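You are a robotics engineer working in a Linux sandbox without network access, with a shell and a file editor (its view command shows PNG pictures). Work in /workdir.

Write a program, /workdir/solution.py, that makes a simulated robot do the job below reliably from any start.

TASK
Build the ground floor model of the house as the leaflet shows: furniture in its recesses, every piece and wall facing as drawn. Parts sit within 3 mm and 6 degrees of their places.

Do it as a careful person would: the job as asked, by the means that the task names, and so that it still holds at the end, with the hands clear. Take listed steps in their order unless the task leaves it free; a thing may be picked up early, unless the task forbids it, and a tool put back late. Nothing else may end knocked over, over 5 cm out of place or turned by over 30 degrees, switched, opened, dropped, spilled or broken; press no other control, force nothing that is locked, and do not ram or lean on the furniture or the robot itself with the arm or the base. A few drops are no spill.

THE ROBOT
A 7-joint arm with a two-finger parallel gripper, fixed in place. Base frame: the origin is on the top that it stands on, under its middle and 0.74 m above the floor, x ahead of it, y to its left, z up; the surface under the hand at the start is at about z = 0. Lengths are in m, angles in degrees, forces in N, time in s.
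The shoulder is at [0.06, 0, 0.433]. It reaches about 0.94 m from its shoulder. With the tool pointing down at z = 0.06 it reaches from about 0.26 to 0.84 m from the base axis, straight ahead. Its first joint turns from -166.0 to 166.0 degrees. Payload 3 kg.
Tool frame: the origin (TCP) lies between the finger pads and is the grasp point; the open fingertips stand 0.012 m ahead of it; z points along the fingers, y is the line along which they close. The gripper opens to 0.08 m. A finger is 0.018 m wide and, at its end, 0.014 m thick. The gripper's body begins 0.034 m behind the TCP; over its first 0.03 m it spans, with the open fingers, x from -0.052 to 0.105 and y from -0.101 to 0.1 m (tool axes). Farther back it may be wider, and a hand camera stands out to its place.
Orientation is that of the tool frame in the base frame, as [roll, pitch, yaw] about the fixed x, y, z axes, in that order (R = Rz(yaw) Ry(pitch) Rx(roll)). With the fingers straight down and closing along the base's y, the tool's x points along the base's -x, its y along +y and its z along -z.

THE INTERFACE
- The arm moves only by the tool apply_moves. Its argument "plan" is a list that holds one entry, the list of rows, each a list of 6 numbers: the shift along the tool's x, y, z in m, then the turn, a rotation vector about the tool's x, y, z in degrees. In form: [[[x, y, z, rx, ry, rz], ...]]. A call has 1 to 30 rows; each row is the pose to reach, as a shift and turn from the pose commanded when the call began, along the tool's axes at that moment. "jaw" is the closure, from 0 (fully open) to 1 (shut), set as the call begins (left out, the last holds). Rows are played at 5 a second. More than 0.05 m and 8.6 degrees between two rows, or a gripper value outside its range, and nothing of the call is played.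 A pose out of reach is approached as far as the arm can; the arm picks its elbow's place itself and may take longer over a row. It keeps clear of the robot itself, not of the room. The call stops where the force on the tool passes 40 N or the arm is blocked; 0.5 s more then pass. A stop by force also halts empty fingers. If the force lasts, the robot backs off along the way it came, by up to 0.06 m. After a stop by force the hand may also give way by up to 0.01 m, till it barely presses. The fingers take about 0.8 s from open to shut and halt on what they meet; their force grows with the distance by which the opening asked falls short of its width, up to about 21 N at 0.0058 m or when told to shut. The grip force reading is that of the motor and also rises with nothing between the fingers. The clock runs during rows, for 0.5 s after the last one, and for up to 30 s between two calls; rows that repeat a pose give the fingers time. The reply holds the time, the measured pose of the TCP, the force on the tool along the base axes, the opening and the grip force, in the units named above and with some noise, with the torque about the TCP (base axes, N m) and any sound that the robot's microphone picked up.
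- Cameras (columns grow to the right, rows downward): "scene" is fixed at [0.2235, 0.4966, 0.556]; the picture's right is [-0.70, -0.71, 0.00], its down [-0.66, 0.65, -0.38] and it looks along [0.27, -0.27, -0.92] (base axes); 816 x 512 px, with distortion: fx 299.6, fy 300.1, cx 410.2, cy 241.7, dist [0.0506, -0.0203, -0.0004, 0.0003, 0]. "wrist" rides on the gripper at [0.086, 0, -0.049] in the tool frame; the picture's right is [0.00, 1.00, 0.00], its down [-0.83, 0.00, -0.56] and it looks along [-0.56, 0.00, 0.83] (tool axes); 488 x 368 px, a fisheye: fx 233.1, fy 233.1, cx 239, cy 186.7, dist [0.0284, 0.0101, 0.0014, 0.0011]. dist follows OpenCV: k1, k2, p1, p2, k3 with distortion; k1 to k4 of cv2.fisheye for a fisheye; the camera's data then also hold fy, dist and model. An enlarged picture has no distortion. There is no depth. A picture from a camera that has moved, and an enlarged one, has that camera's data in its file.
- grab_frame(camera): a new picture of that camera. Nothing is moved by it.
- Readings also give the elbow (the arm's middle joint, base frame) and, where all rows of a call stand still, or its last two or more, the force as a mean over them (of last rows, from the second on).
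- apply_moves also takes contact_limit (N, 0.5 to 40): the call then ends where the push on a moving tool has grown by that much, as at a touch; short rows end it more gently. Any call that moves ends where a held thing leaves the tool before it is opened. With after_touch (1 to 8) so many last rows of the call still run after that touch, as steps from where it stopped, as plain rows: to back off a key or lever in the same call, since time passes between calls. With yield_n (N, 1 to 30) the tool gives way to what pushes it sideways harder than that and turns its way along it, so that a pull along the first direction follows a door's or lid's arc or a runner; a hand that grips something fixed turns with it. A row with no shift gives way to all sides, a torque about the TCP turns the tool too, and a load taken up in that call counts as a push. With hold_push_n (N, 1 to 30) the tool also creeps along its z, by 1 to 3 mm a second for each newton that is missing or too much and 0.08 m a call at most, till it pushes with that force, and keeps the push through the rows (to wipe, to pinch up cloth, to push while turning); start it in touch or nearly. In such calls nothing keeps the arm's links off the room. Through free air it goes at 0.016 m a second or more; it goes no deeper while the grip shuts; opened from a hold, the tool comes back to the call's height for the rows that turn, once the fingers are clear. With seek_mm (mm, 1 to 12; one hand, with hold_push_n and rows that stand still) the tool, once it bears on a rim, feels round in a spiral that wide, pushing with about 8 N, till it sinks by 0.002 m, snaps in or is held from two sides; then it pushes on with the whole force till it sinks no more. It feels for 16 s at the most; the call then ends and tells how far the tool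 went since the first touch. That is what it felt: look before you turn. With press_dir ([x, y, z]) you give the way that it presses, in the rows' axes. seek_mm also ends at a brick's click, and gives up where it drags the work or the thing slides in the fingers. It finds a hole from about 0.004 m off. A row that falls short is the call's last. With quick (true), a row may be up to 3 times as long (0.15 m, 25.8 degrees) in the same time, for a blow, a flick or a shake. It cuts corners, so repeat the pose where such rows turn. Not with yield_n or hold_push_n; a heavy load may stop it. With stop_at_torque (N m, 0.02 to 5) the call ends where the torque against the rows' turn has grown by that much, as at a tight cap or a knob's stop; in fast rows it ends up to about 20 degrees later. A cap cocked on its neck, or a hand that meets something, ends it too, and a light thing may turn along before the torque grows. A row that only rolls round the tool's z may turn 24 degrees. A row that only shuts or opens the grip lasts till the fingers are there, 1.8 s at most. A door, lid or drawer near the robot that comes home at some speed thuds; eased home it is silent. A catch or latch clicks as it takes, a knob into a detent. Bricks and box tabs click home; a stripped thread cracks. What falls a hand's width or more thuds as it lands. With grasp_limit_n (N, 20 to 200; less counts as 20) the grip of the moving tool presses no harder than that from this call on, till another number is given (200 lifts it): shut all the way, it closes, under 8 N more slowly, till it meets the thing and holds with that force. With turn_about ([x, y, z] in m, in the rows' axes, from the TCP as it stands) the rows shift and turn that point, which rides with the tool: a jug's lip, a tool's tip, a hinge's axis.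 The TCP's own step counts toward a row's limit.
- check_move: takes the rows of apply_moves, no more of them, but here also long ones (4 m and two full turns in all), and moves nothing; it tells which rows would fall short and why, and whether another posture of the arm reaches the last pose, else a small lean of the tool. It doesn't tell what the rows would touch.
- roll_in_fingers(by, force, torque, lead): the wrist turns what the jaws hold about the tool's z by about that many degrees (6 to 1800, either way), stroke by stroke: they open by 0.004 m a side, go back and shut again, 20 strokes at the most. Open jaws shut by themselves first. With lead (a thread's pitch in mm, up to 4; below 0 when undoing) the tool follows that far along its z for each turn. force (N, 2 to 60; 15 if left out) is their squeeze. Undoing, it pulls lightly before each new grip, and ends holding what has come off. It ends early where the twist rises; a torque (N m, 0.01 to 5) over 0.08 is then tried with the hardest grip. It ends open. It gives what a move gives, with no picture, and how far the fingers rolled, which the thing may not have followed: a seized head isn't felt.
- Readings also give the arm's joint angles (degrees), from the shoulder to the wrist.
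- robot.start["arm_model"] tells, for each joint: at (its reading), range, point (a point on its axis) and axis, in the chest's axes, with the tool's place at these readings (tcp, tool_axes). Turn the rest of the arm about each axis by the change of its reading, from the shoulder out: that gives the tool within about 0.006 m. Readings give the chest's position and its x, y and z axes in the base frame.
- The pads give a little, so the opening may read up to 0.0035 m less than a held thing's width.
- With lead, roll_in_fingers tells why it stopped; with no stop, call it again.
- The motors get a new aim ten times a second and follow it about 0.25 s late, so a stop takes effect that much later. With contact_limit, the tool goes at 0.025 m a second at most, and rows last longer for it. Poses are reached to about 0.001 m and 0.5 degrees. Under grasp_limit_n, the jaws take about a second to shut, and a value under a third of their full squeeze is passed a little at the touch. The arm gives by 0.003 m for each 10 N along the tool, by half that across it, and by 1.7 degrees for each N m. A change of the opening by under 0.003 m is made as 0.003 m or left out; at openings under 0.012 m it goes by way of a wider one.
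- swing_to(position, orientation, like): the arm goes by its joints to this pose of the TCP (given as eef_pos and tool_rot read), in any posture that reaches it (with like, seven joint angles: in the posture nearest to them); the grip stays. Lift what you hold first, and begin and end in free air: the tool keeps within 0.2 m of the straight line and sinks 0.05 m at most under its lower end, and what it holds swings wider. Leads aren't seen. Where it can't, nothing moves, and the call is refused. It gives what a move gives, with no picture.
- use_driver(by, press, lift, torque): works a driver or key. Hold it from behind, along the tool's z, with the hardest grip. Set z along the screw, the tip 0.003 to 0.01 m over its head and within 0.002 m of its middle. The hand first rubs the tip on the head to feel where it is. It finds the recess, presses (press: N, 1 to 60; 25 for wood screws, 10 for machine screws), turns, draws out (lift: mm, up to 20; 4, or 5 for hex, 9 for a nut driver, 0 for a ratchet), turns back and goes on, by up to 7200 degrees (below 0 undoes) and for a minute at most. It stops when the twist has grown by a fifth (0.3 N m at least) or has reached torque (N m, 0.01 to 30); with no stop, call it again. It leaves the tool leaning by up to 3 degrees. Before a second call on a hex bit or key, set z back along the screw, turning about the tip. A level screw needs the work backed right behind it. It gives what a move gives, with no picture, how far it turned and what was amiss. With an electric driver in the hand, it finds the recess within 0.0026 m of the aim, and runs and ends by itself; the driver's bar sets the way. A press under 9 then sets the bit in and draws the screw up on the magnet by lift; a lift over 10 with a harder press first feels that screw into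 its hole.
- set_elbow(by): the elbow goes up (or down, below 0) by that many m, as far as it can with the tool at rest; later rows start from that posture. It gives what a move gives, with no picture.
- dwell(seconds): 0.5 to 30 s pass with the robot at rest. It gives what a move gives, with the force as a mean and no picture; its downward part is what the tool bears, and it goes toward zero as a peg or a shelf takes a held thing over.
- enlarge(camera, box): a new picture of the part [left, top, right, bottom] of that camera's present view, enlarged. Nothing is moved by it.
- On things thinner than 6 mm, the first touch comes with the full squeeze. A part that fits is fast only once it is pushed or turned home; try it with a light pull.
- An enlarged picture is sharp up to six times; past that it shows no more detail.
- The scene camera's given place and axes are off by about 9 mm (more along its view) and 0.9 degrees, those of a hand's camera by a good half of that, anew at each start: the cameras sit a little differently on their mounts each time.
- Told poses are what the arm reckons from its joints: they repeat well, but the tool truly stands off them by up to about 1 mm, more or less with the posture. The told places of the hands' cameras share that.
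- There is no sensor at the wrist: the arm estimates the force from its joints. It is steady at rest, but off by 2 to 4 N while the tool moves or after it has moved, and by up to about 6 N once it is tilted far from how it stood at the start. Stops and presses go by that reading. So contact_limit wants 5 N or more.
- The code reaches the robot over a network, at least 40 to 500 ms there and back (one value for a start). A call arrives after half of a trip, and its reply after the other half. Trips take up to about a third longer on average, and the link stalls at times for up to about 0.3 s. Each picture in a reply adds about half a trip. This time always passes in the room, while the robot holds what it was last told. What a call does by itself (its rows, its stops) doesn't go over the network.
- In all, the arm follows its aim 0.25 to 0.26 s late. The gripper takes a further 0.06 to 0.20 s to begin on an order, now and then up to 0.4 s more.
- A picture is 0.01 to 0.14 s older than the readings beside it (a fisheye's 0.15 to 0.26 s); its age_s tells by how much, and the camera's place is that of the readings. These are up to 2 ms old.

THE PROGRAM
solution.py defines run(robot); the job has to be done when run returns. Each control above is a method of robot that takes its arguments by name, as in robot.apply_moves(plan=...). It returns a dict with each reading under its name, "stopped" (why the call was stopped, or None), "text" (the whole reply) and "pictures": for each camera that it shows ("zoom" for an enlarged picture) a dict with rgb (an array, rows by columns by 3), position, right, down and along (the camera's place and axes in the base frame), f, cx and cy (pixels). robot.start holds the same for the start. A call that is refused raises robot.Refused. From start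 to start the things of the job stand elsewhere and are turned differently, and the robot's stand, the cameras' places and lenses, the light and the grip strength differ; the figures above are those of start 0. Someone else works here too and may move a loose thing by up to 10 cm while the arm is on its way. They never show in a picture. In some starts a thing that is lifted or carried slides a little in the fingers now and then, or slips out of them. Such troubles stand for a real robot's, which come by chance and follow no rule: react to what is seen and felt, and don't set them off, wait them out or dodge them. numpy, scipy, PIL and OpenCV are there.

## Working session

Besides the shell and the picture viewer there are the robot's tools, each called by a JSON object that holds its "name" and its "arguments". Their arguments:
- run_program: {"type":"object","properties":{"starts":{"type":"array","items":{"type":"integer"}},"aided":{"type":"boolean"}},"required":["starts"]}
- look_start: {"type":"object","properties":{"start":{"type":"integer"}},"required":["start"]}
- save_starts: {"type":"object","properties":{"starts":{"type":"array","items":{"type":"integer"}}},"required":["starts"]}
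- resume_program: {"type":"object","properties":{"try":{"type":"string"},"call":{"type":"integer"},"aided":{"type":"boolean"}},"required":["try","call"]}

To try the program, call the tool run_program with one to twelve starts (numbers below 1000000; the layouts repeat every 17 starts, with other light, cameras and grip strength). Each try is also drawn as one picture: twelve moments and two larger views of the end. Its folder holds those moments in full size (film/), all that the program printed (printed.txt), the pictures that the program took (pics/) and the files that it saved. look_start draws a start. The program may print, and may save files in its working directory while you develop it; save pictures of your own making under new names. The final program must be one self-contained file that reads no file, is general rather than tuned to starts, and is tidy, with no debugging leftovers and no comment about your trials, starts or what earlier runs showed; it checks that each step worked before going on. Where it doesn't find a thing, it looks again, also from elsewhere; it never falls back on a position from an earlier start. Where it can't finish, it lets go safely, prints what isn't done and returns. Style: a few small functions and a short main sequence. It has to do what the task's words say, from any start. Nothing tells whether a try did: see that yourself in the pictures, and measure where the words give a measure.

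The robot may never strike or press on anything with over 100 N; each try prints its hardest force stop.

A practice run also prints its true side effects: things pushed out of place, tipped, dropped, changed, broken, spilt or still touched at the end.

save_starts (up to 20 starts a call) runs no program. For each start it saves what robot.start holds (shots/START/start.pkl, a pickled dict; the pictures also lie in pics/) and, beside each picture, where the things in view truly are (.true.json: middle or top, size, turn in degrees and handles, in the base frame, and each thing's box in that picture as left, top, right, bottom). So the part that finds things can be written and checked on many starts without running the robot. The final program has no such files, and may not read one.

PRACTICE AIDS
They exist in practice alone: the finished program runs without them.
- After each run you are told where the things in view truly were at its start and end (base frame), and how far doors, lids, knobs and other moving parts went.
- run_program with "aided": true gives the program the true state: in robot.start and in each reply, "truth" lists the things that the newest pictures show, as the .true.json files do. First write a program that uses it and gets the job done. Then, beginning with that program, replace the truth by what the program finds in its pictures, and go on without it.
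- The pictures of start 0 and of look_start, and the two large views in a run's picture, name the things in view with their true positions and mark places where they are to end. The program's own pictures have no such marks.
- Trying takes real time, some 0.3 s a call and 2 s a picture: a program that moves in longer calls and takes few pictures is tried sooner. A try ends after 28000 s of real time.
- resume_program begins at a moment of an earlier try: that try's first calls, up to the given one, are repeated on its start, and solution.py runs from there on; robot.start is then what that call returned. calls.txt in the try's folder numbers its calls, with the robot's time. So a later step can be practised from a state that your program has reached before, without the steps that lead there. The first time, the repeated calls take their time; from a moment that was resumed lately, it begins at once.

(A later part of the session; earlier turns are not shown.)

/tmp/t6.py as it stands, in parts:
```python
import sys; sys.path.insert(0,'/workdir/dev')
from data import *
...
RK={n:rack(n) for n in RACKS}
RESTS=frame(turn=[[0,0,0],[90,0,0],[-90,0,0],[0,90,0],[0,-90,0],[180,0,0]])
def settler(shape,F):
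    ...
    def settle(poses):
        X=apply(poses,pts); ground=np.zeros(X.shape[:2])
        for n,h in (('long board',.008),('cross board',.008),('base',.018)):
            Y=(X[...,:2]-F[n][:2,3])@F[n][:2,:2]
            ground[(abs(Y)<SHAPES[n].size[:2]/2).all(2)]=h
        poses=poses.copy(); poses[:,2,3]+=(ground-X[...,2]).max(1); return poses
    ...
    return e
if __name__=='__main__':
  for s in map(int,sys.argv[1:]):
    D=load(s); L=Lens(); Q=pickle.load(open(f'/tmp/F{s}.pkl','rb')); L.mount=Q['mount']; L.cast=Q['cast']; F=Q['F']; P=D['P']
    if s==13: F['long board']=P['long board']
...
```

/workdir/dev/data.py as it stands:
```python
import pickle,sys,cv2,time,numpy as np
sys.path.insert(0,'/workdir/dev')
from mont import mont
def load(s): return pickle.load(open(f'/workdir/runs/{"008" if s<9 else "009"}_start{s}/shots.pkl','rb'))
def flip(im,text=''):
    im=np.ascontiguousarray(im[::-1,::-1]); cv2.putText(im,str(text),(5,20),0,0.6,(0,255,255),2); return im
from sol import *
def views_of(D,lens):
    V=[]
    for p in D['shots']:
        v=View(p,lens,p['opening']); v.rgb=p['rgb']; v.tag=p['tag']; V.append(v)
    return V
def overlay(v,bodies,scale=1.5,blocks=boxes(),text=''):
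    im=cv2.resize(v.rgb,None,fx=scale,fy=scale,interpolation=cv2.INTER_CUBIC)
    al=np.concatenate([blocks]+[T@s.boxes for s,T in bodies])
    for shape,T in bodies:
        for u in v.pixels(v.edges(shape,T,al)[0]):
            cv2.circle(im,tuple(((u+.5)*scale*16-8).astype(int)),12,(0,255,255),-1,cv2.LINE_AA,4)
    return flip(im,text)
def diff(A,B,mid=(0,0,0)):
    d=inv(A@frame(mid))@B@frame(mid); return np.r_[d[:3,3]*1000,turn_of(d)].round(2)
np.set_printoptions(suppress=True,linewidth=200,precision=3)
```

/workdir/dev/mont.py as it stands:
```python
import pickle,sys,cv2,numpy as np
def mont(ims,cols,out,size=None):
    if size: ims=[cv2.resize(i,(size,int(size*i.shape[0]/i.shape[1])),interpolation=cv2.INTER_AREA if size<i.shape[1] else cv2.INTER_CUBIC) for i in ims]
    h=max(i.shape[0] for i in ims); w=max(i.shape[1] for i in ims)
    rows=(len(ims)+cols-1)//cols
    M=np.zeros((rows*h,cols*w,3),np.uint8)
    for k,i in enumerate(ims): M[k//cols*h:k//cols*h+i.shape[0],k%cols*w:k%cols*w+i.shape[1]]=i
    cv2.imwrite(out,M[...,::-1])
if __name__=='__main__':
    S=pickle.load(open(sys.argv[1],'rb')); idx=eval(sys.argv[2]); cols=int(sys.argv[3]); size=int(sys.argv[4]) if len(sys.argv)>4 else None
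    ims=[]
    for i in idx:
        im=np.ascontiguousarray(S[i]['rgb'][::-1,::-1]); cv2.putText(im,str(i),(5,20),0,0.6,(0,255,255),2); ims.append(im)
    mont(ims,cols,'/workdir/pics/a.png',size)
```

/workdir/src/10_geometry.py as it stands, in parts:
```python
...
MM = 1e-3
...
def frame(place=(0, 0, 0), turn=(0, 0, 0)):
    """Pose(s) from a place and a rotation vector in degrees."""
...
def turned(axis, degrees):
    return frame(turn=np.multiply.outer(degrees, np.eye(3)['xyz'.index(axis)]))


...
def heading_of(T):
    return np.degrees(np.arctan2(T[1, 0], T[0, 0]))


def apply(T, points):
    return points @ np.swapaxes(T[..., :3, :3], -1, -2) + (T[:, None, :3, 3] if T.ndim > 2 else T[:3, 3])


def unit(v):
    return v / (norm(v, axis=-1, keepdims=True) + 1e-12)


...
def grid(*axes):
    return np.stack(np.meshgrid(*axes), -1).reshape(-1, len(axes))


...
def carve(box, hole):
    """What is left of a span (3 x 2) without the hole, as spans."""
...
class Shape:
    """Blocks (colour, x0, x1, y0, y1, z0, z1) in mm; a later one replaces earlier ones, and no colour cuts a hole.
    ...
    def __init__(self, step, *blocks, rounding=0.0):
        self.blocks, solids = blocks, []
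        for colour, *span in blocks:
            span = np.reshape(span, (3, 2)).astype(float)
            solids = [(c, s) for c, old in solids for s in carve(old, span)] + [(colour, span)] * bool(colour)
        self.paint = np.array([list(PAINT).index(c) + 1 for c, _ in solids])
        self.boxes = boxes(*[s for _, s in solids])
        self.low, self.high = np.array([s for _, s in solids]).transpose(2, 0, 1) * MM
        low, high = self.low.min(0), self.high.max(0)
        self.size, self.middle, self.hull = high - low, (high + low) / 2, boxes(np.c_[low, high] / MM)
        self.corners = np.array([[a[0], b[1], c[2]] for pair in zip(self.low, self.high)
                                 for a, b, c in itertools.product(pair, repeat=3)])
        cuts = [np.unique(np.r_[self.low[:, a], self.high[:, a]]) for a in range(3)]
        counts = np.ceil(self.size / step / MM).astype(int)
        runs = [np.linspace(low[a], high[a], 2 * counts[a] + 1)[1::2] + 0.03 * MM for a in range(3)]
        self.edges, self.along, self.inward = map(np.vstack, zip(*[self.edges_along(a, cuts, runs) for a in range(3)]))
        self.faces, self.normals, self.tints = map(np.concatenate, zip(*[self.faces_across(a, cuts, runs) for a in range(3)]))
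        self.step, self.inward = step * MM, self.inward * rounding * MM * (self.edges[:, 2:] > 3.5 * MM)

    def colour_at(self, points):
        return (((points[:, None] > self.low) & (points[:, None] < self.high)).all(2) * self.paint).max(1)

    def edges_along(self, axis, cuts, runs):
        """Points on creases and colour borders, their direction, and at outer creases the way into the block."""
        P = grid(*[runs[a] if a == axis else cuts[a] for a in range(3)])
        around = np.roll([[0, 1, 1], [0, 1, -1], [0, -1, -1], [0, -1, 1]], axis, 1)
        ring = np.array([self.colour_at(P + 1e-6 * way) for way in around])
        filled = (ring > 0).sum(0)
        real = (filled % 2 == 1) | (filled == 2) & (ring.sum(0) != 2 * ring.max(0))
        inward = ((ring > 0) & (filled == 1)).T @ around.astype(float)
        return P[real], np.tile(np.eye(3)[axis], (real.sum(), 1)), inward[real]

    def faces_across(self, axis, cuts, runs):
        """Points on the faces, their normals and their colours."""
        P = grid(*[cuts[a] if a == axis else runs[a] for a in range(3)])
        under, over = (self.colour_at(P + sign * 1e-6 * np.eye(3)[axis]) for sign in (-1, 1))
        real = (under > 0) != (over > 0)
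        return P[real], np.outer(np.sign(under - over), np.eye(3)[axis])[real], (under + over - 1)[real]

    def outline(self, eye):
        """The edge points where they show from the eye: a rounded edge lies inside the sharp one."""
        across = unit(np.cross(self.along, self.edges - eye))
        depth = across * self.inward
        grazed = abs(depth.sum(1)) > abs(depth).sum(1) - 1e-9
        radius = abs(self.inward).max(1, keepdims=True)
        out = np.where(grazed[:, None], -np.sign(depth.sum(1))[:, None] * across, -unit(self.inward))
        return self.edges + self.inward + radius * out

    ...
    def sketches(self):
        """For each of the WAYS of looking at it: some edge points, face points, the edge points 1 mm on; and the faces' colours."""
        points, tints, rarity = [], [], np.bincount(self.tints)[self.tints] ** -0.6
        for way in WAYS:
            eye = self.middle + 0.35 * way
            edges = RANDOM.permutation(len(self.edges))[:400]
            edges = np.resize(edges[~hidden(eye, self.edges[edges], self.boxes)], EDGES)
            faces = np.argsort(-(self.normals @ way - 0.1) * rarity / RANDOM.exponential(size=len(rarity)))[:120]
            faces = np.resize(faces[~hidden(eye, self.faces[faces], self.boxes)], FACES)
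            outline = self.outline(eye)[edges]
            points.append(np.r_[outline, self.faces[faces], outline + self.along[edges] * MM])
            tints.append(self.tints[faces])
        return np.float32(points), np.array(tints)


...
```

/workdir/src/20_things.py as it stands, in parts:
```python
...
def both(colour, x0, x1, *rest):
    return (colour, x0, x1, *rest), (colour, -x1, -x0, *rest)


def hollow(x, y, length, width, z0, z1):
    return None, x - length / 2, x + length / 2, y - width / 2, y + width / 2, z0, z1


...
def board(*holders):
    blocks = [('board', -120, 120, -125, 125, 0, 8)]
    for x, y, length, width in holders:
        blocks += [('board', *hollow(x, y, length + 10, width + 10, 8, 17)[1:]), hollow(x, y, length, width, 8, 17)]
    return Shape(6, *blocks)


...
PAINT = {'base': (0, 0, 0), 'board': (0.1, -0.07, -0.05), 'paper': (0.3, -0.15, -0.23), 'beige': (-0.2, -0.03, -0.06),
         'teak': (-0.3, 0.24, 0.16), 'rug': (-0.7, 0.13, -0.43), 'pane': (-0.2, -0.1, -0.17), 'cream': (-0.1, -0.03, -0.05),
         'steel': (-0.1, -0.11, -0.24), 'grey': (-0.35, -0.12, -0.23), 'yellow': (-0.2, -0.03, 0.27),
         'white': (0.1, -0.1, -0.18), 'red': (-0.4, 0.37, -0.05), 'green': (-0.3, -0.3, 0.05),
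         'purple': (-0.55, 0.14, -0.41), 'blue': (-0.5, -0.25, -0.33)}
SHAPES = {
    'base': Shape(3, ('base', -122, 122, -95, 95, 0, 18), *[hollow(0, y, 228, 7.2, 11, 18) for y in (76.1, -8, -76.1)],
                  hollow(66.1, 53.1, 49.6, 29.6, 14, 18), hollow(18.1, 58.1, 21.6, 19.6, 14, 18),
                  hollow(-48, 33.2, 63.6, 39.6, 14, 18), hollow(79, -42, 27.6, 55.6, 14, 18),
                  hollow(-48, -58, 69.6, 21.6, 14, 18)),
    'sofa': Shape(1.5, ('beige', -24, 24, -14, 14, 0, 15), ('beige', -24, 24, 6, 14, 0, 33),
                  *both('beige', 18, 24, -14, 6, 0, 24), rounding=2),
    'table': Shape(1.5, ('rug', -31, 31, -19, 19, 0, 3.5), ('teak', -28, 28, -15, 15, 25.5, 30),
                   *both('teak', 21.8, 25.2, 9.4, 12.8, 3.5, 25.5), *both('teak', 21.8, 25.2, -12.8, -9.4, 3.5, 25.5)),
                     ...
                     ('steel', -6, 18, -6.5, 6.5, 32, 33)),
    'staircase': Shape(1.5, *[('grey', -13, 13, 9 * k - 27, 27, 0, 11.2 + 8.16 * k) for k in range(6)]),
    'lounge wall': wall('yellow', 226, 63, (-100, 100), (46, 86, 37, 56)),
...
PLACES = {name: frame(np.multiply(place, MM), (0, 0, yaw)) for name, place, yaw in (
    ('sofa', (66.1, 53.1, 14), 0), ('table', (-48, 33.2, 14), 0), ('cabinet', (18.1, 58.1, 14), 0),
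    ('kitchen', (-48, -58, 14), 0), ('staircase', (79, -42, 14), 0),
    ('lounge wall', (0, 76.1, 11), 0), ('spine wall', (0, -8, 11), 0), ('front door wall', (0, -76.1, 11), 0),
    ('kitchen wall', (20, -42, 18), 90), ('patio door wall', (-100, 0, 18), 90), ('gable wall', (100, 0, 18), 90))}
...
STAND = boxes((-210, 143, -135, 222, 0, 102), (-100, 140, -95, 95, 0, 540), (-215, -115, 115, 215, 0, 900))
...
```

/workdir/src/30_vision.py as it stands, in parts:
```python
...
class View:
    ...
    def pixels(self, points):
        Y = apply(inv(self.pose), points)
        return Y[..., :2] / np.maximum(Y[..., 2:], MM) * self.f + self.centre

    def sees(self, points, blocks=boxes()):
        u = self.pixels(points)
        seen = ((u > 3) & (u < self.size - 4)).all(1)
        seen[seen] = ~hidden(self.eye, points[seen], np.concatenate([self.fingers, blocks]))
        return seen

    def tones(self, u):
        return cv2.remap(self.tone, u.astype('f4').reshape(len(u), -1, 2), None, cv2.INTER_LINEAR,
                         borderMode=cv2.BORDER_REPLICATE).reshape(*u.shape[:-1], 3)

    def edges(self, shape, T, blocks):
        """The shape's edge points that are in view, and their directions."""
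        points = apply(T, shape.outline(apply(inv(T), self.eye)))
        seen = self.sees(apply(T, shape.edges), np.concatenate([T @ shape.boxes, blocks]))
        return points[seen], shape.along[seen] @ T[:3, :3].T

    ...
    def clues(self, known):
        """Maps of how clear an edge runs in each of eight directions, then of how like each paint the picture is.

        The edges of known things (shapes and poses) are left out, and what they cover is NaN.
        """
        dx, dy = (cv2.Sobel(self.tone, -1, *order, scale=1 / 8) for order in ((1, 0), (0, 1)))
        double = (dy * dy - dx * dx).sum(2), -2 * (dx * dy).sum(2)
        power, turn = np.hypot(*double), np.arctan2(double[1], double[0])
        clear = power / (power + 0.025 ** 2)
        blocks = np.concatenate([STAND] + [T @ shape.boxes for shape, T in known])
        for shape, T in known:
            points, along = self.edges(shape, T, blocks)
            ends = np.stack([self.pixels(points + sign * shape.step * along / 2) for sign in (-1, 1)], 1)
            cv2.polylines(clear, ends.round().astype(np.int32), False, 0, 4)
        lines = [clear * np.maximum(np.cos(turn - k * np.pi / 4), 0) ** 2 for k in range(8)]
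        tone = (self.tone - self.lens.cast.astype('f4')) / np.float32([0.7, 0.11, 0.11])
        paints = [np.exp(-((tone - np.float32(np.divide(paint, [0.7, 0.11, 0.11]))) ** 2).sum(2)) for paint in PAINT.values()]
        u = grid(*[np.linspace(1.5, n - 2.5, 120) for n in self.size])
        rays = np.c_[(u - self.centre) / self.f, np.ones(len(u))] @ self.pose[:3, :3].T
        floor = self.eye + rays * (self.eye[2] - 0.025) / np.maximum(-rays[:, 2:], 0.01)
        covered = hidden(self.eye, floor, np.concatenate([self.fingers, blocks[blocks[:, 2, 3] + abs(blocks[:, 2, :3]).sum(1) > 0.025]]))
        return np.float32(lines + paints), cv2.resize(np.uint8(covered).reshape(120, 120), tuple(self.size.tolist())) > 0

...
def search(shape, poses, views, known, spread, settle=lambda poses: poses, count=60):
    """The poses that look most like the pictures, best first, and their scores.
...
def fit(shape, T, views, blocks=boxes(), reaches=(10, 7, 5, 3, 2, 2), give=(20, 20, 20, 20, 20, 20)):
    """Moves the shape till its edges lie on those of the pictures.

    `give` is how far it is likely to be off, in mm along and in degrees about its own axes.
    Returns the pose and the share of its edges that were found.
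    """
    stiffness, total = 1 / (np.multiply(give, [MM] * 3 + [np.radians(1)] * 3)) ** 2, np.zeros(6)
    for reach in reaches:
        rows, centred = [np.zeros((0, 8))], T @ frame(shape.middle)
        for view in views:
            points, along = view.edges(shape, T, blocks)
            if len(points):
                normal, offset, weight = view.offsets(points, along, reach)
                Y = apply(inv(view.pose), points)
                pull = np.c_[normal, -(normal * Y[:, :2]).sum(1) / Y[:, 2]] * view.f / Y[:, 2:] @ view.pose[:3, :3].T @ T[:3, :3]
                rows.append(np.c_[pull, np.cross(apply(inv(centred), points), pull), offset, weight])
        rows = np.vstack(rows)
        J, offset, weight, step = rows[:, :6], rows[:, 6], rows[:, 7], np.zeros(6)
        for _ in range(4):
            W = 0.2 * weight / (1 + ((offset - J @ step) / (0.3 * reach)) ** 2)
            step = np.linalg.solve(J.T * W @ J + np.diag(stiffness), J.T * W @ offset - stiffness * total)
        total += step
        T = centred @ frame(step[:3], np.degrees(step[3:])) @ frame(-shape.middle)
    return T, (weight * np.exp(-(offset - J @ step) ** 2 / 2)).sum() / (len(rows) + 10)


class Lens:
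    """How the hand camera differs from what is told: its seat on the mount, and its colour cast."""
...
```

View /workdir/pics/a.png

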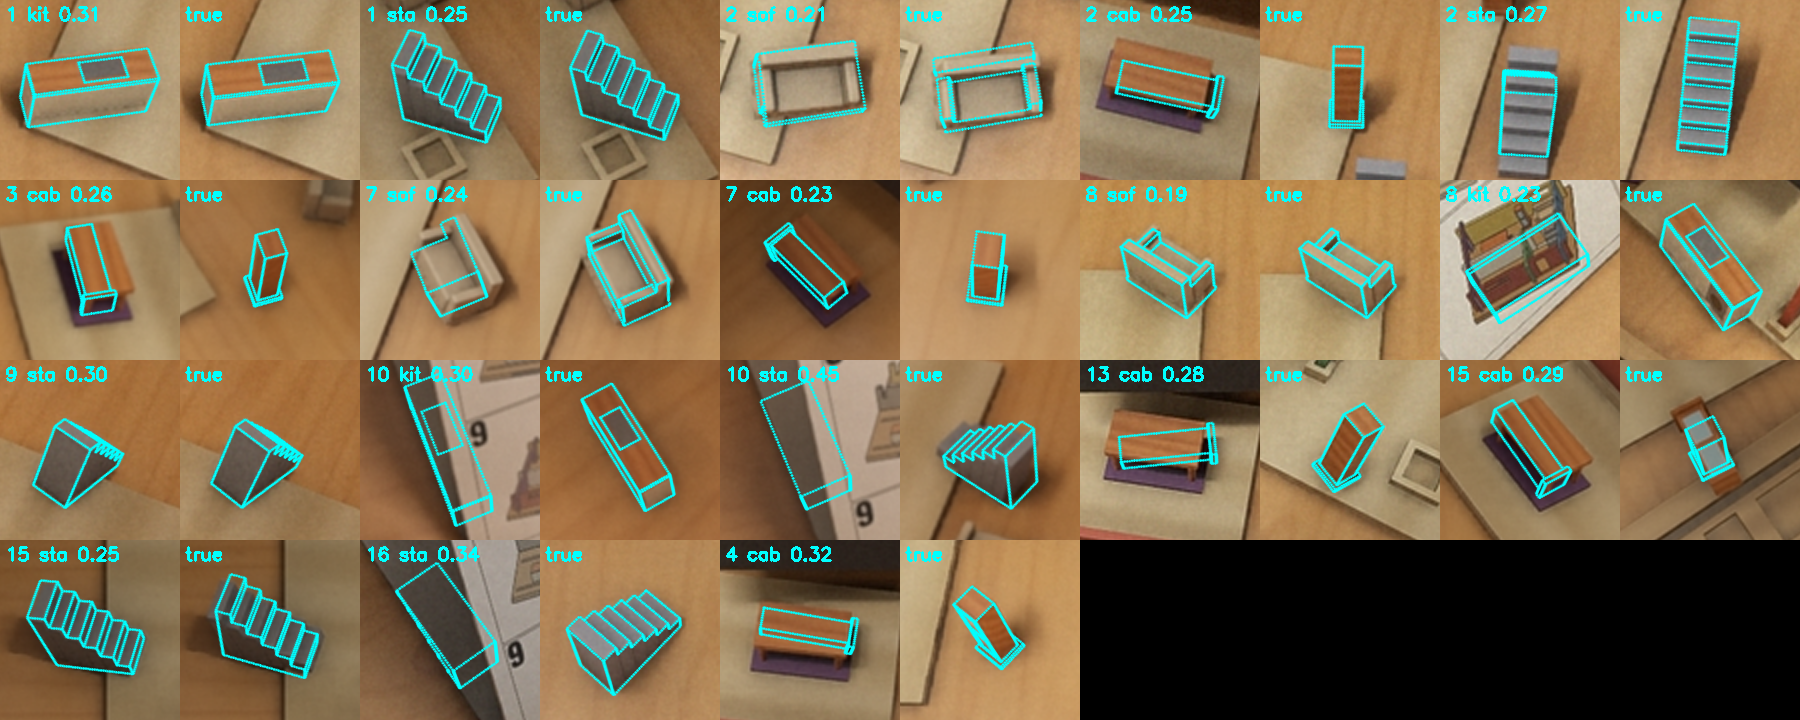

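```bash
cd /workdir; cat > /tmp/t8.py <<'E'
import sys; sys.path.insert(0,'/workdir/dev'); sys.path.insert(0,'/tmp')
from t6 import *
def colour_match(S,T,V,blocks):
    r=[]
    X=apply(T,S.faces); N=S.normals@T[:3,:3].T; paints=np.array(list(PAINT.values()))
    al=np.concatenate([blocks,T@S.boxes]); got=[];tin=[]
    for v in V:
        ok=(N*unit(v.eye-X)).sum(1)>0.2; ok[ok]=v.sees(X[ok],al)
        got.append(v.tones(v.pixels(X[ok])[:,None])[:,0]-v.lens.cast); tin.append(S.tints[ok])
    got=np.vstack(got); tin=np.concatenate(tin); w=np.bincount(tin)[tin]**-0.6
    return (np.exp(-(((got-paints[tin])/[.9,.14,.14])**2).sum(1))*w).sum()/w.sum()
if __name__=='__main__':
  for s in map(int,sys.argv[1:]):
    D=load(s); L=Lens(); Q=pickle.load(open(f'/tmp/F{s}.pkl','rb')); L.mount=Q['mount']; L.cast=Q['cast']; F=Q['F']; P=D['P']
    if s==13: F['long board']=P['long board']
    info={t['name'].replace('model ',''):t for t in D['things']}
    A=views_of(D,L); out=[s]; t=time.time(); R={}
    known=[(RK.get(n,SHAPES[n]),T) for n,T in F.items()]; blocks=np.concatenate([STAND]+[T@a.boxes for a,T in known])
    for n in list(PLACES)[:5]:
        S=SHAPES[n]; c=apply(P[n],S.middle); V=[v for v in A if v.tag==n]
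        turns=(turned('z',np.arange(0,360,15.))[:,None]@RESTS).reshape(-1,4,4)
        turns=np.r_[turns,frame(turn=Rotation.random(1000,random_state=0).as_rotvec(degrees=True))]
        poses=(frame(c+[.002,-.003,0]+grid(*[np.arange(-2,3)*.007]*2,[0]))[:,None]@turns@frame(-S.middle)).reshape(-1,4,4)
        T,sc=search(S,poses,V,known,(4,4,0,8,8,8),settler(S,F),count=40)
        f=[fit(S,t_,V,blocks,reaches=(10,7,5,3,2,2)) for t_ in T]
        f=[(a,q,colour_match(S,a,V,blocks)) for a,q in f]
        f.sort(key=lambda a:-a[1]*a[2]**.7); T0=f[0][0]; R[n]=T0
        alt=[q*k**.7 for a,q,k in f if norm(diff(T0,a,S.middle)[3:])>15 and not(n=='table' and abs(diff(T0,a)[5])>170)]
        tilt=np.degrees(np.arccos(T0[2,2].clip(-1,1)))
        out+=['|',n[:3],'%.2f %.2f'%f[0][1:],'x%.2f'%(max(alt,default=0)/(f[0][1]*f[0][2]**.7)),'%.1fmm'%(1000*norm(apply(T0,S.middle)-c)),'%d/%d'%(round(tilt),info[n]['tilt']),'%d'%((heading_of(T0)-heading_of(P[n])+180)%360-180)]
    print(*out,round(time.time()-t)); pickle.dump(R,open(f'/tmp/R{s}.pkl','wb'))
E
dev/par /tmp/t8.py
```

```text
0 | sof 0.61 0.62 x0.71 0.8mm 19/18 0 | tab 0.67 0.61 x0.00 0.8mm 1/0 0 | cab 0.61 0.49 x0.70 1.5mm 1/0 0 | kit 0.74 0.62 x0.90 0.7mm 0/0 0 | sta 0.75 0.53 x0.79 0.6mm 0/0 0 6
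1 | sof 0.48 0.77 x0.78 1.0mm 1/0 0 | tab 0.63 0.54 x0.00 0.9mm 0/0 0 | cab 0.61 0.40 x0.81 1.7mm 3/0 0 | kit 0.69 0.69 x0.83 0.8mm 0/0 0 | sta 0.73 0.76 x0.79 0.7mm 0/0 0 6
2 | sof 0.48 0.53 x0.94 0.9mm 17/17 0 | tab 0.60 0.45 x0.00 1.1mm 0/0 -179 | cab 0.52 0.26 x0.92 1.8mm 0/0 95 | kit 0.66 0.60 x0.81 1.0mm 1/0 0 | sta 0.63 0.40 x0.83 2.1mm 0/0 0 5
3 | sof 0.49 0.58 x0.88 0.9mm 1/0 0 | tab 0.56 0.46 x0.00 0.7mm 0/0 -179 | cab 0.67 0.34 x0.78 0.8mm 0/0 0 | kit 0.66 0.71 x0.81 0.8mm 0/0 0 | sta 0.55 0.78 x0.78 1.4mm 0/0 0 5
4 | sof 0.45 0.79 x0.82 1.4mm 2/0 0 | tab 0.69 0.59 x0.52 0.9mm 1/0 179 | cab 0.63 0.46 x0.64 1.3mm 1/0 0 | kit 0.73 0.69 x0.75 0.3mm 1/0 0 | sta 0.67 0.55 x0.68 0.4mm 0/0 0 5
5 | sof 0.43 0.79 x0.74 4.7mm 14/14 0 | tab 0.53 0.49 x0.00 1.2mm 1/0 179 | cab 0.66 0.52 x0.82 1.0mm 0/0 1 | kit 0.73 0.70 x0.79 1.0mm 0/0 0 | sta 0.68 0.69 x0.73 0.9mm 0/0 0 5
6 | sof 0.47 0.75 x0.80 0.7mm 2/0 0 | tab 0.62 0.50 x0.00 1.1mm 1/0 0 | cab 0.67 0.43 x0.80 1.0mm 0/0 0 | kit 0.71 0.68 x0.84 0.7mm 1/0 0 | sta 0.61 0.76 x0.62 1.5mm 1/0 0 5
7 | sof 0.49 0.61 x0.63 2.2mm 18/18 0 | tab 0.62 0.46 x0.00 1.1mm 1/0 0 | cab 0.70 0.43 x0.66 1.3mm 0/0 0 | kit 0.73 0.55 x0.71 0.6mm 1/0 0 | sta 0.68 0.40 x0.68 1.6mm 90/90 -133 5
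8 | sof 0.45 0.73 x0.67 1.0mm 2/0 0 | tab 0.69 0.37 x0.00 0.8mm 1/0 179 | cab 0.69 0.60 x0.57 0.4mm 0/0 0 | kit 0.72 0.55 x0.80 0.6mm 1/0 0 | sta 0.67 0.52 x0.65 0.5mm 0/0 0 5
9 | sof 0.46 0.62 x0.84 0.6mm 4/0 0 | tab 0.53 0.60 x0.00 0.9mm 0/0 179 | cab 0.71 0.39 x0.63 0.5mm 0/0 0 | kit 0.67 0.73 x0.82 0.7mm 0/0 0 | sta 0.70 0.65 x0.62 1.1mm 1/0 0 7
10 | sof 0.47 0.59 x0.75 1.6mm 2/0 0 | tab 0.62 0.59 x0.00 1.2mm 1/0 -179 | cab 0.65 0.46 x0.71 1.7mm 0/0 0 | kit 0.62 0.67 x0.80 1.0mm 1/0 0 | sta 0.66 0.45 x0.63 1.6mm 14/13 0 6
11 | sof 0.56 0.56 x0.64 1.2mm 13/13 0 | tab 0.68 0.54 x0.25 1.3mm 1/0 179 | cab 0.71 0.51 x0.67 1.5mm 0/0 0 | kit 0.63 0.72 x0.80 1.4mm 0/0 0 | sta 0.78 0.72 x0.69 1.5mm 12/12 0 5
12 | sof 0.49 0.57 x0.95 1.3mm 1/0 0 | tab 0.56 0.55 x0.00 0.9mm 9/8 -179 | cab 0.58 0.36 x0.94 1.5mm 90/92 125 | kit 0.58 0.71 x0.74 0.7mm 1/0 0 | sta 0.62 0.70 x0.67 1.3mm 1/0 0 5
13 | sof 0.45 0.79 x0.93 13.4mm 6/0 1 | tab 0.48 0.49 x0.00 2.8mm 3/0 0 | cab 0.64 0.59 x0.65 1.4mm 0/0 -1 | kit 0.74 0.78 x0.67 2.8mm 1/0 0 | sta 0.68 0.61 x0.69 2.1mm 91/90 112 5
14 | sof 0.60 0.64 x0.92 7.9mm 178/0 0 | tab 0.68 0.50 x0.46 1.4mm 1/0 0 | cab 0.67 0.42 x0.88 1.5mm 0/0 0 | kit 0.71 0.66 x0.80 0.4mm 9/9 0 | sta 0.81 0.42 x0.75 1.4mm 0/0 0 5
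15 | sof 0.55 0.81 x0.78 1.1mm 1/0 0 | tab 0.55 0.46 x0.00 0.7mm 0/0 0 | cab 0.64 0.36 x0.98 0.8mm 66/66 -179 | kit 0.74 0.69 x0.81 0.7mm 0/0 0 | sta 0.61 0.67 x0.85 1.0mm 14/15 0 5
16 | sof 0.50 0.76 x0.78 0.6mm 1/0 0 | tab 0.61 0.47 x0.26 1.1mm 1/0 0 | cab 0.69 0.49 x0.87 1.1mm 92/92 -7 | kit 0.69 0.62 x0.81 1.6mm 1/0 0 | sta 0.71 0.60 x0.79 0.7mm 1/0 0 5
```

```bash
cd /workdir; cat > dev/show.py <<'E'
from data import *
def closeups(items,out='/workdir/pics/a.png',cols=6,half=150,scale=1.05,plain=False):
    ims=[]
    for s,n in items:
        D=load(s); L=Lens(); Q=pickle.load(open(f'/tmp/F{s}.pkl','rb')); L.mount=Q['mount']; R=pickle.load(open(f'/tmp/R{s}.pkl','rb'))
        for v in views_of(D,L):
            if v.tag!=n: continue
            S=SHAPES[n]; u=v.pixels(apply(R[n],S.middle)).astype(int).clip(half,488-half)
            o=overlay(v,[] if plain else [(S,R[n])],scale)[::-1,::-1]; k=scale
            ims.append(flip(o[int(k*(u[1]-half)):int(k*(u[1]+half)),int(k*(u[0]-half)):int(k*(u[0]+half))],s))
    mont(ims,cols,out)
E
cd dev; python3 -c "
from show import *
closeups([(s,'sofa') for s in (4,5,8,9,13,14)],cols=4,half=125,scale=1.9)"
```

```text
(no output)
```

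View /workdir/pics/a.png

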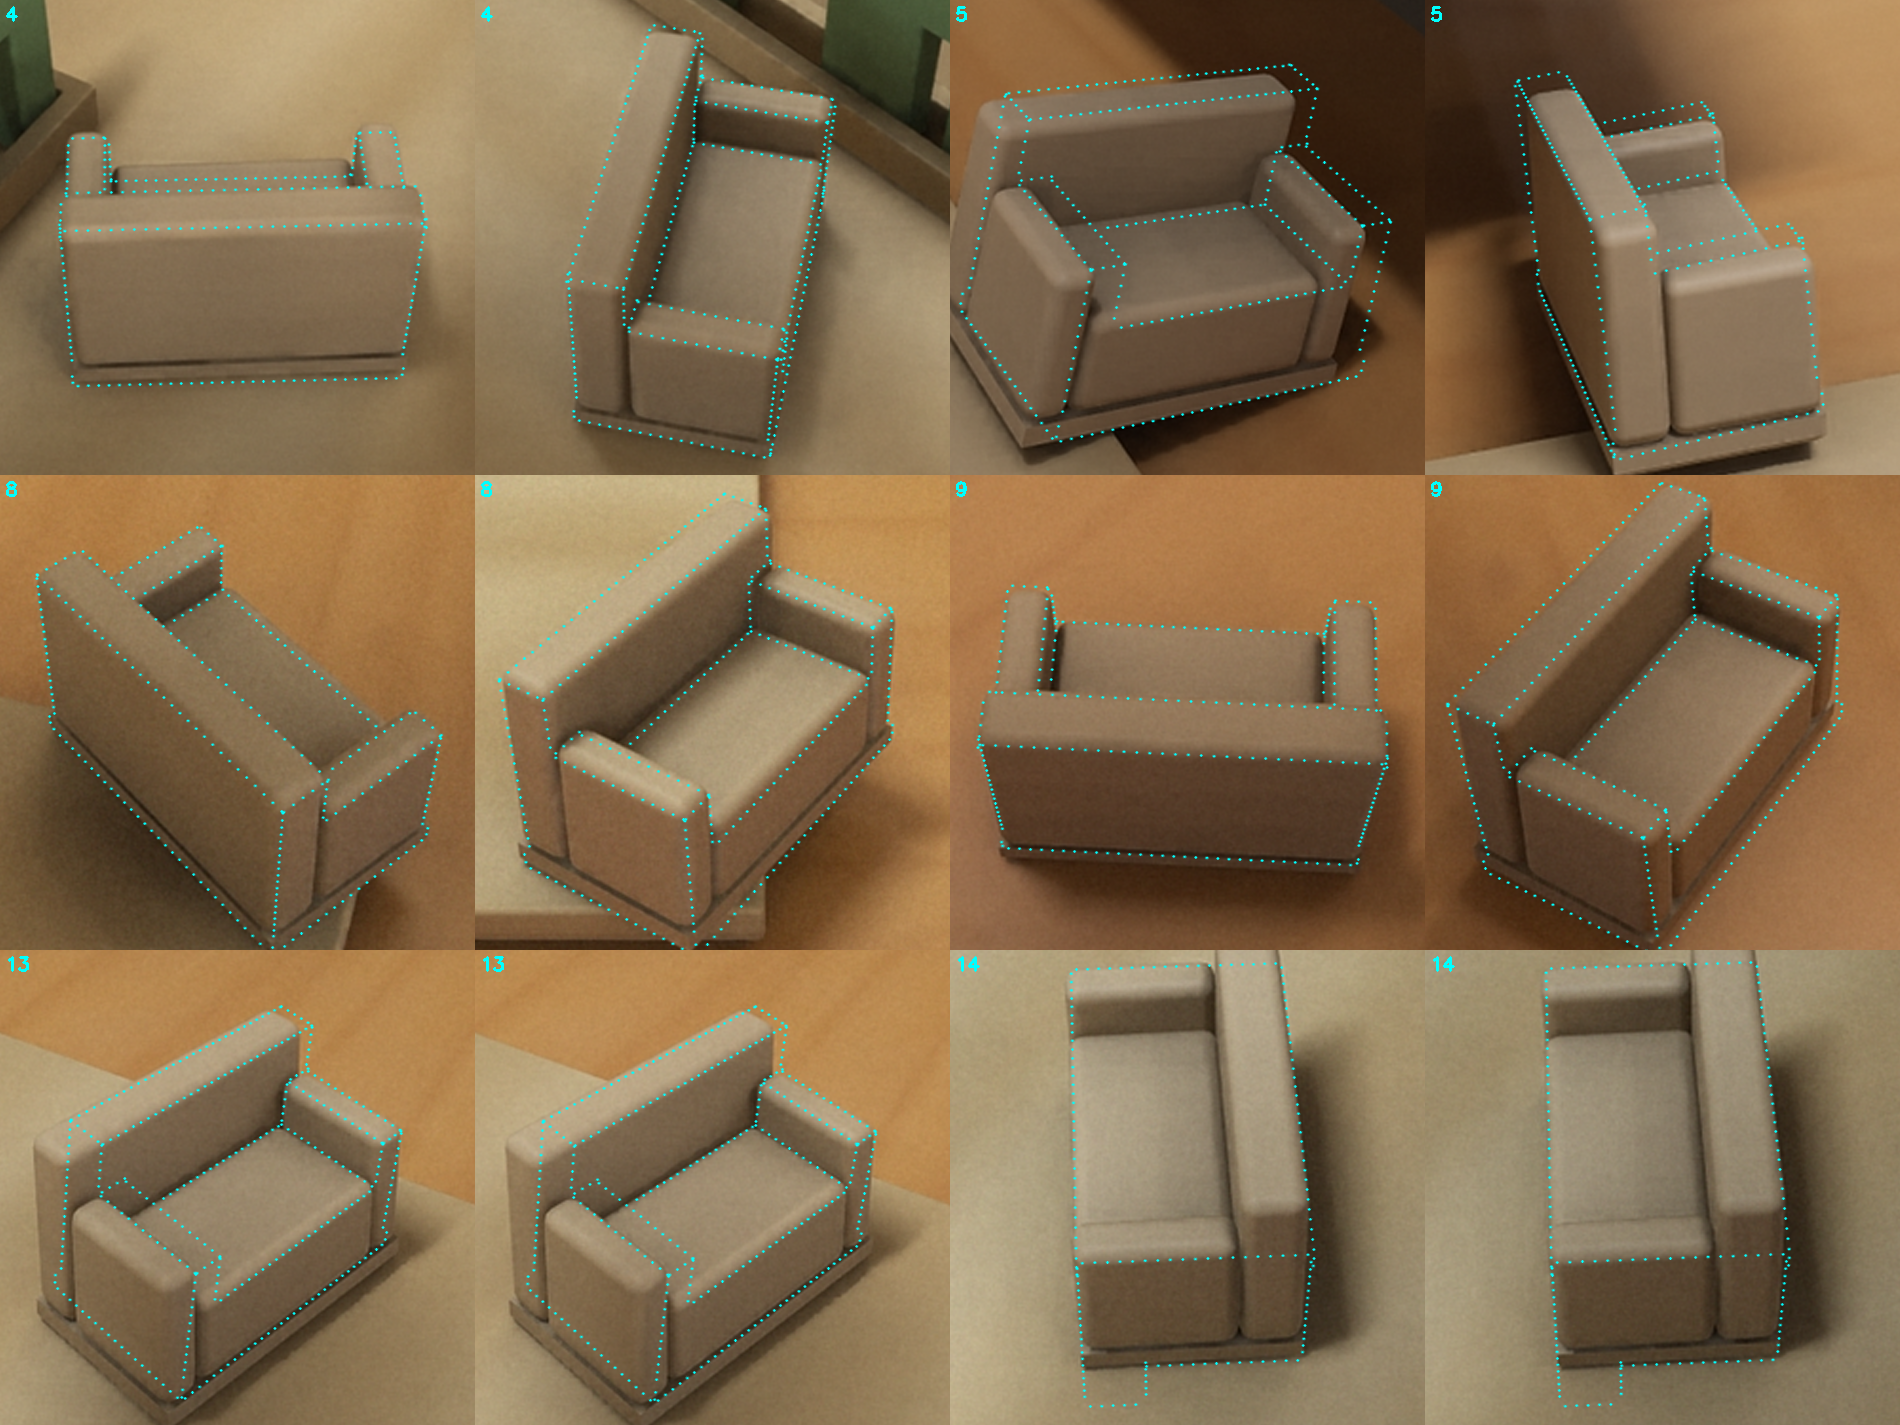

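```bash
cd /workdir; python3 - <<'E'
p='/workdir/src/10_geometry.py'; s=open(p).read()
s=s.replace('''        for colour, *span in blocks:
            span = np.reshape(span, (3, 2)).astype(float)
            solids = [(c, s) for c, old in solids for s in carve(old, span)] + [(colour, span)] * bool(colour)
        self.paint = np.array([list(PAINT).index(c) + 1 for c, _ in solids])
''','''        for number, (colour, *span) in enumerate(blocks, 1):
            span = np.reshape(span, (3, 2)).astype(float)
            solids = [(n, s) for n, old in solids for s in carve(old, span)] + [(number, span)] * bool(colour)
        self.numbers = np.array([n for n, _ in solids])
''')
s=s.replace("colour_at","block_at").replace("* self.paint)","* self.numbers)").replace("Points on creases and colour borders","Points on creases and seams")
s=s.replace("self.faces, self.normals, self.tints = map(","self.faces, self.normals, owners = map(")
s=s.replace("        self.step, self.inward =","        self.tints = np.array([list(PAINT).index(colour or 'base') for colour, *_ in blocks])[owners]\n        self.step, self.inward =").replace("their normals and their colours","their normals and the index of their block")
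s=s.replace('''        """The edge points where they show from the eye: a rounded edge lies inside the sharp one."""''','''        """The edge points where they show from the eye (a rounded edge lies inside the sharp one), and which are crisp."""''')
s=s.replace("return self.edges + self.inward + radius * out","return self.edges + self.inward + radius * out, grazed | (radius[:, 0] < MM)").replace("self.outline(eye)[edges]","self.outline(eye)[0][edges]")
open(p,'w').write(s)
p='/workdir/src/30_vision.py'; s=open(p).read()
s=s.replace('''        """The shape's edge points that are in view, and their directions."""
        points = apply(T, shape.outline(apply(inv(T), self.eye)))
        seen = self.sees(apply(T, shape.edges), np.concatenate([T @ shape.boxes, blocks]))
        return points[seen], shape.along[seen] @ T[:3, :3].T''','''        """The shape's edge points that are in view, their directions and how far they can be trusted."""
        points, crisp = shape.outline(apply(inv(T), self.eye))
        seen = self.sees(apply(T, shape.edges), np.concatenate([T @ shape.boxes, blocks]))
        return apply(T, points[seen]), shape.along[seen] @ T[:3, :3].T, np.where(crisp[seen], 1, 0.3)''')
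s=s.replace("            points, along = self.edges(","            points, along, _ = self.edges(").replace("            points, along = view.edges(","            points, along, trust = view.edges(")
s=s.replace("offset, weight])\n","offset, weight * trust, trust])\n").replace("np.zeros((0, 8))","np.zeros((0, 9))").replace("/ (len(rows) + 10)","/ (rows[:, 8].sum() + 10)")
open(p,'w').write(s)
p='/workdir/src/20_things.py'; s=open(p).read()
a=s.index("    'sofa': Shape"); b=s.index("    'table': Shape")
s=s[:a]+'''    'sofa': Shape(1.5, ('beige', -24, 24, -14, 14, 0, 3), ('beige', -18, 18, -14, 6, 3, 15), ('beige', -24, 24, 6, 14, 3, 33),
                  *both('beige', 18, 24, -14, 6, 3, 24), rounding=2),
'''+s[b:]
s=s.replace("""Shape(1.5, *[('grey', -13, 13, 9 * k - 27, 27, 0, 11.2 + 8.16 * k) for k in range(6)]),""","""Shape(1.5, ('grey', -13, 13, -27, 27, 0, 3),
                       *[('grey', -13, 13, 9 * k - 27, 9 * k - 18, 3, 11.2 + 8.16 * k) for k in range(6)], rounding=0.5),""")
s=s.replace("""        blocks += [('board', *hollow(x, y, length + 10, width + 10, 8, 17)[1:]), hollow(x, y, length, width, 8, 17)]""","""        blocks += [('board', *hollow(x, y, length + 10, width + 10, 8, 17)[1:]), hollow(x, y, length, width, 8, 17)]""")
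open(p,'w').write(s)
E
./build; dev/par /tmp/t8.py | cut -d'|' -f1,2,6; cd dev; python3 -c "
from show import *
closeups([(s,'kitchen') for s in (1,5,9)]+[(s,'cabinet') for s in (8,15,16)]+[(s,'table') for s in (9,12)],cols=4,half=150,scale=1.55,plain=True)"
```

```text
0 | sof 0.64 0.63 x0.57 0.7mm 18/18 0 | sta 0.70 0.53 x0.69 0.6mm 0/0 0 6
1 | sof 0.53 0.77 x0.53 1.0mm 2/0 0 | sta 0.69 0.76 x0.65 0.7mm 0/0 0 5
2 | sof 0.62 0.50 x0.82 1.5mm 16/17 0 | sta 0.64 0.41 x0.74 2.3mm 1/0 0 5
3 | sof 0.56 0.58 x0.70 1.4mm 2/0 0 | sta 0.53 0.77 x0.71 1.7mm 1/0 0 5
4 | sof 0.48 0.78 x0.80 1.4mm 0/0 0 | sta 0.60 0.55 x0.68 0.5mm 1/0 0 5
5 | sof 0.57 0.80 x0.54 1.4mm 13/14 -1 | sta 0.68 0.70 x0.59 1.1mm 1/0 0 5
6 | sof 0.60 0.75 x0.60 0.8mm 1/0 0 | sta 0.60 0.77 x0.64 1.6mm 1/0 0 6
7 | sof 0.49 0.61 x0.70 1.4mm 18/18 1 | sta 0.66 0.39 x0.53 0.8mm 91/90 13 6
8 | sof 0.61 0.72 x0.52 0.9mm 1/0 0 | sta 0.63 0.53 x0.65 0.6mm 0/0 0 6
9 | sof 0.54 0.61 x0.72 1.0mm 1/0 0 | sta 0.70 0.65 x0.59 1.2mm 1/0 0 6
10 | sof 0.52 0.59 x0.64 1.5mm 3/0 0 | sta 0.62 0.45 x0.61 1.5mm 13/13 0 5
11 | sof 0.58 0.56 x0.61 1.3mm 13/13 0 | sta 0.72 0.72 x0.72 1.4mm 12/12 0 6
12 | sof 0.58 0.57 x0.74 1.6mm 0/0 0 | sta 0.67 0.70 x0.63 1.3mm 0/0 0 5
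13 | sof 0.56 0.80 x0.89 3.4mm 1/0 0 | sta 0.66 0.61 x0.59 2.3mm 91/90 96 5
14 | sof 0.65 0.63 x0.94 1.1mm 2/0 0 | sta 0.77 0.42 x0.61 1.9mm 1/0 0 6
15 | sof 0.62 0.81 x0.71 1.1mm 1/0 0 | sta 0.55 0.69 x0.83 1.6mm 15/15 0 7
16 | sof 0.57 0.77 x0.66 1.0mm 1/0 0 | sta 0.73 0.60 x0.69 0.6mm 1/0 0 5
```

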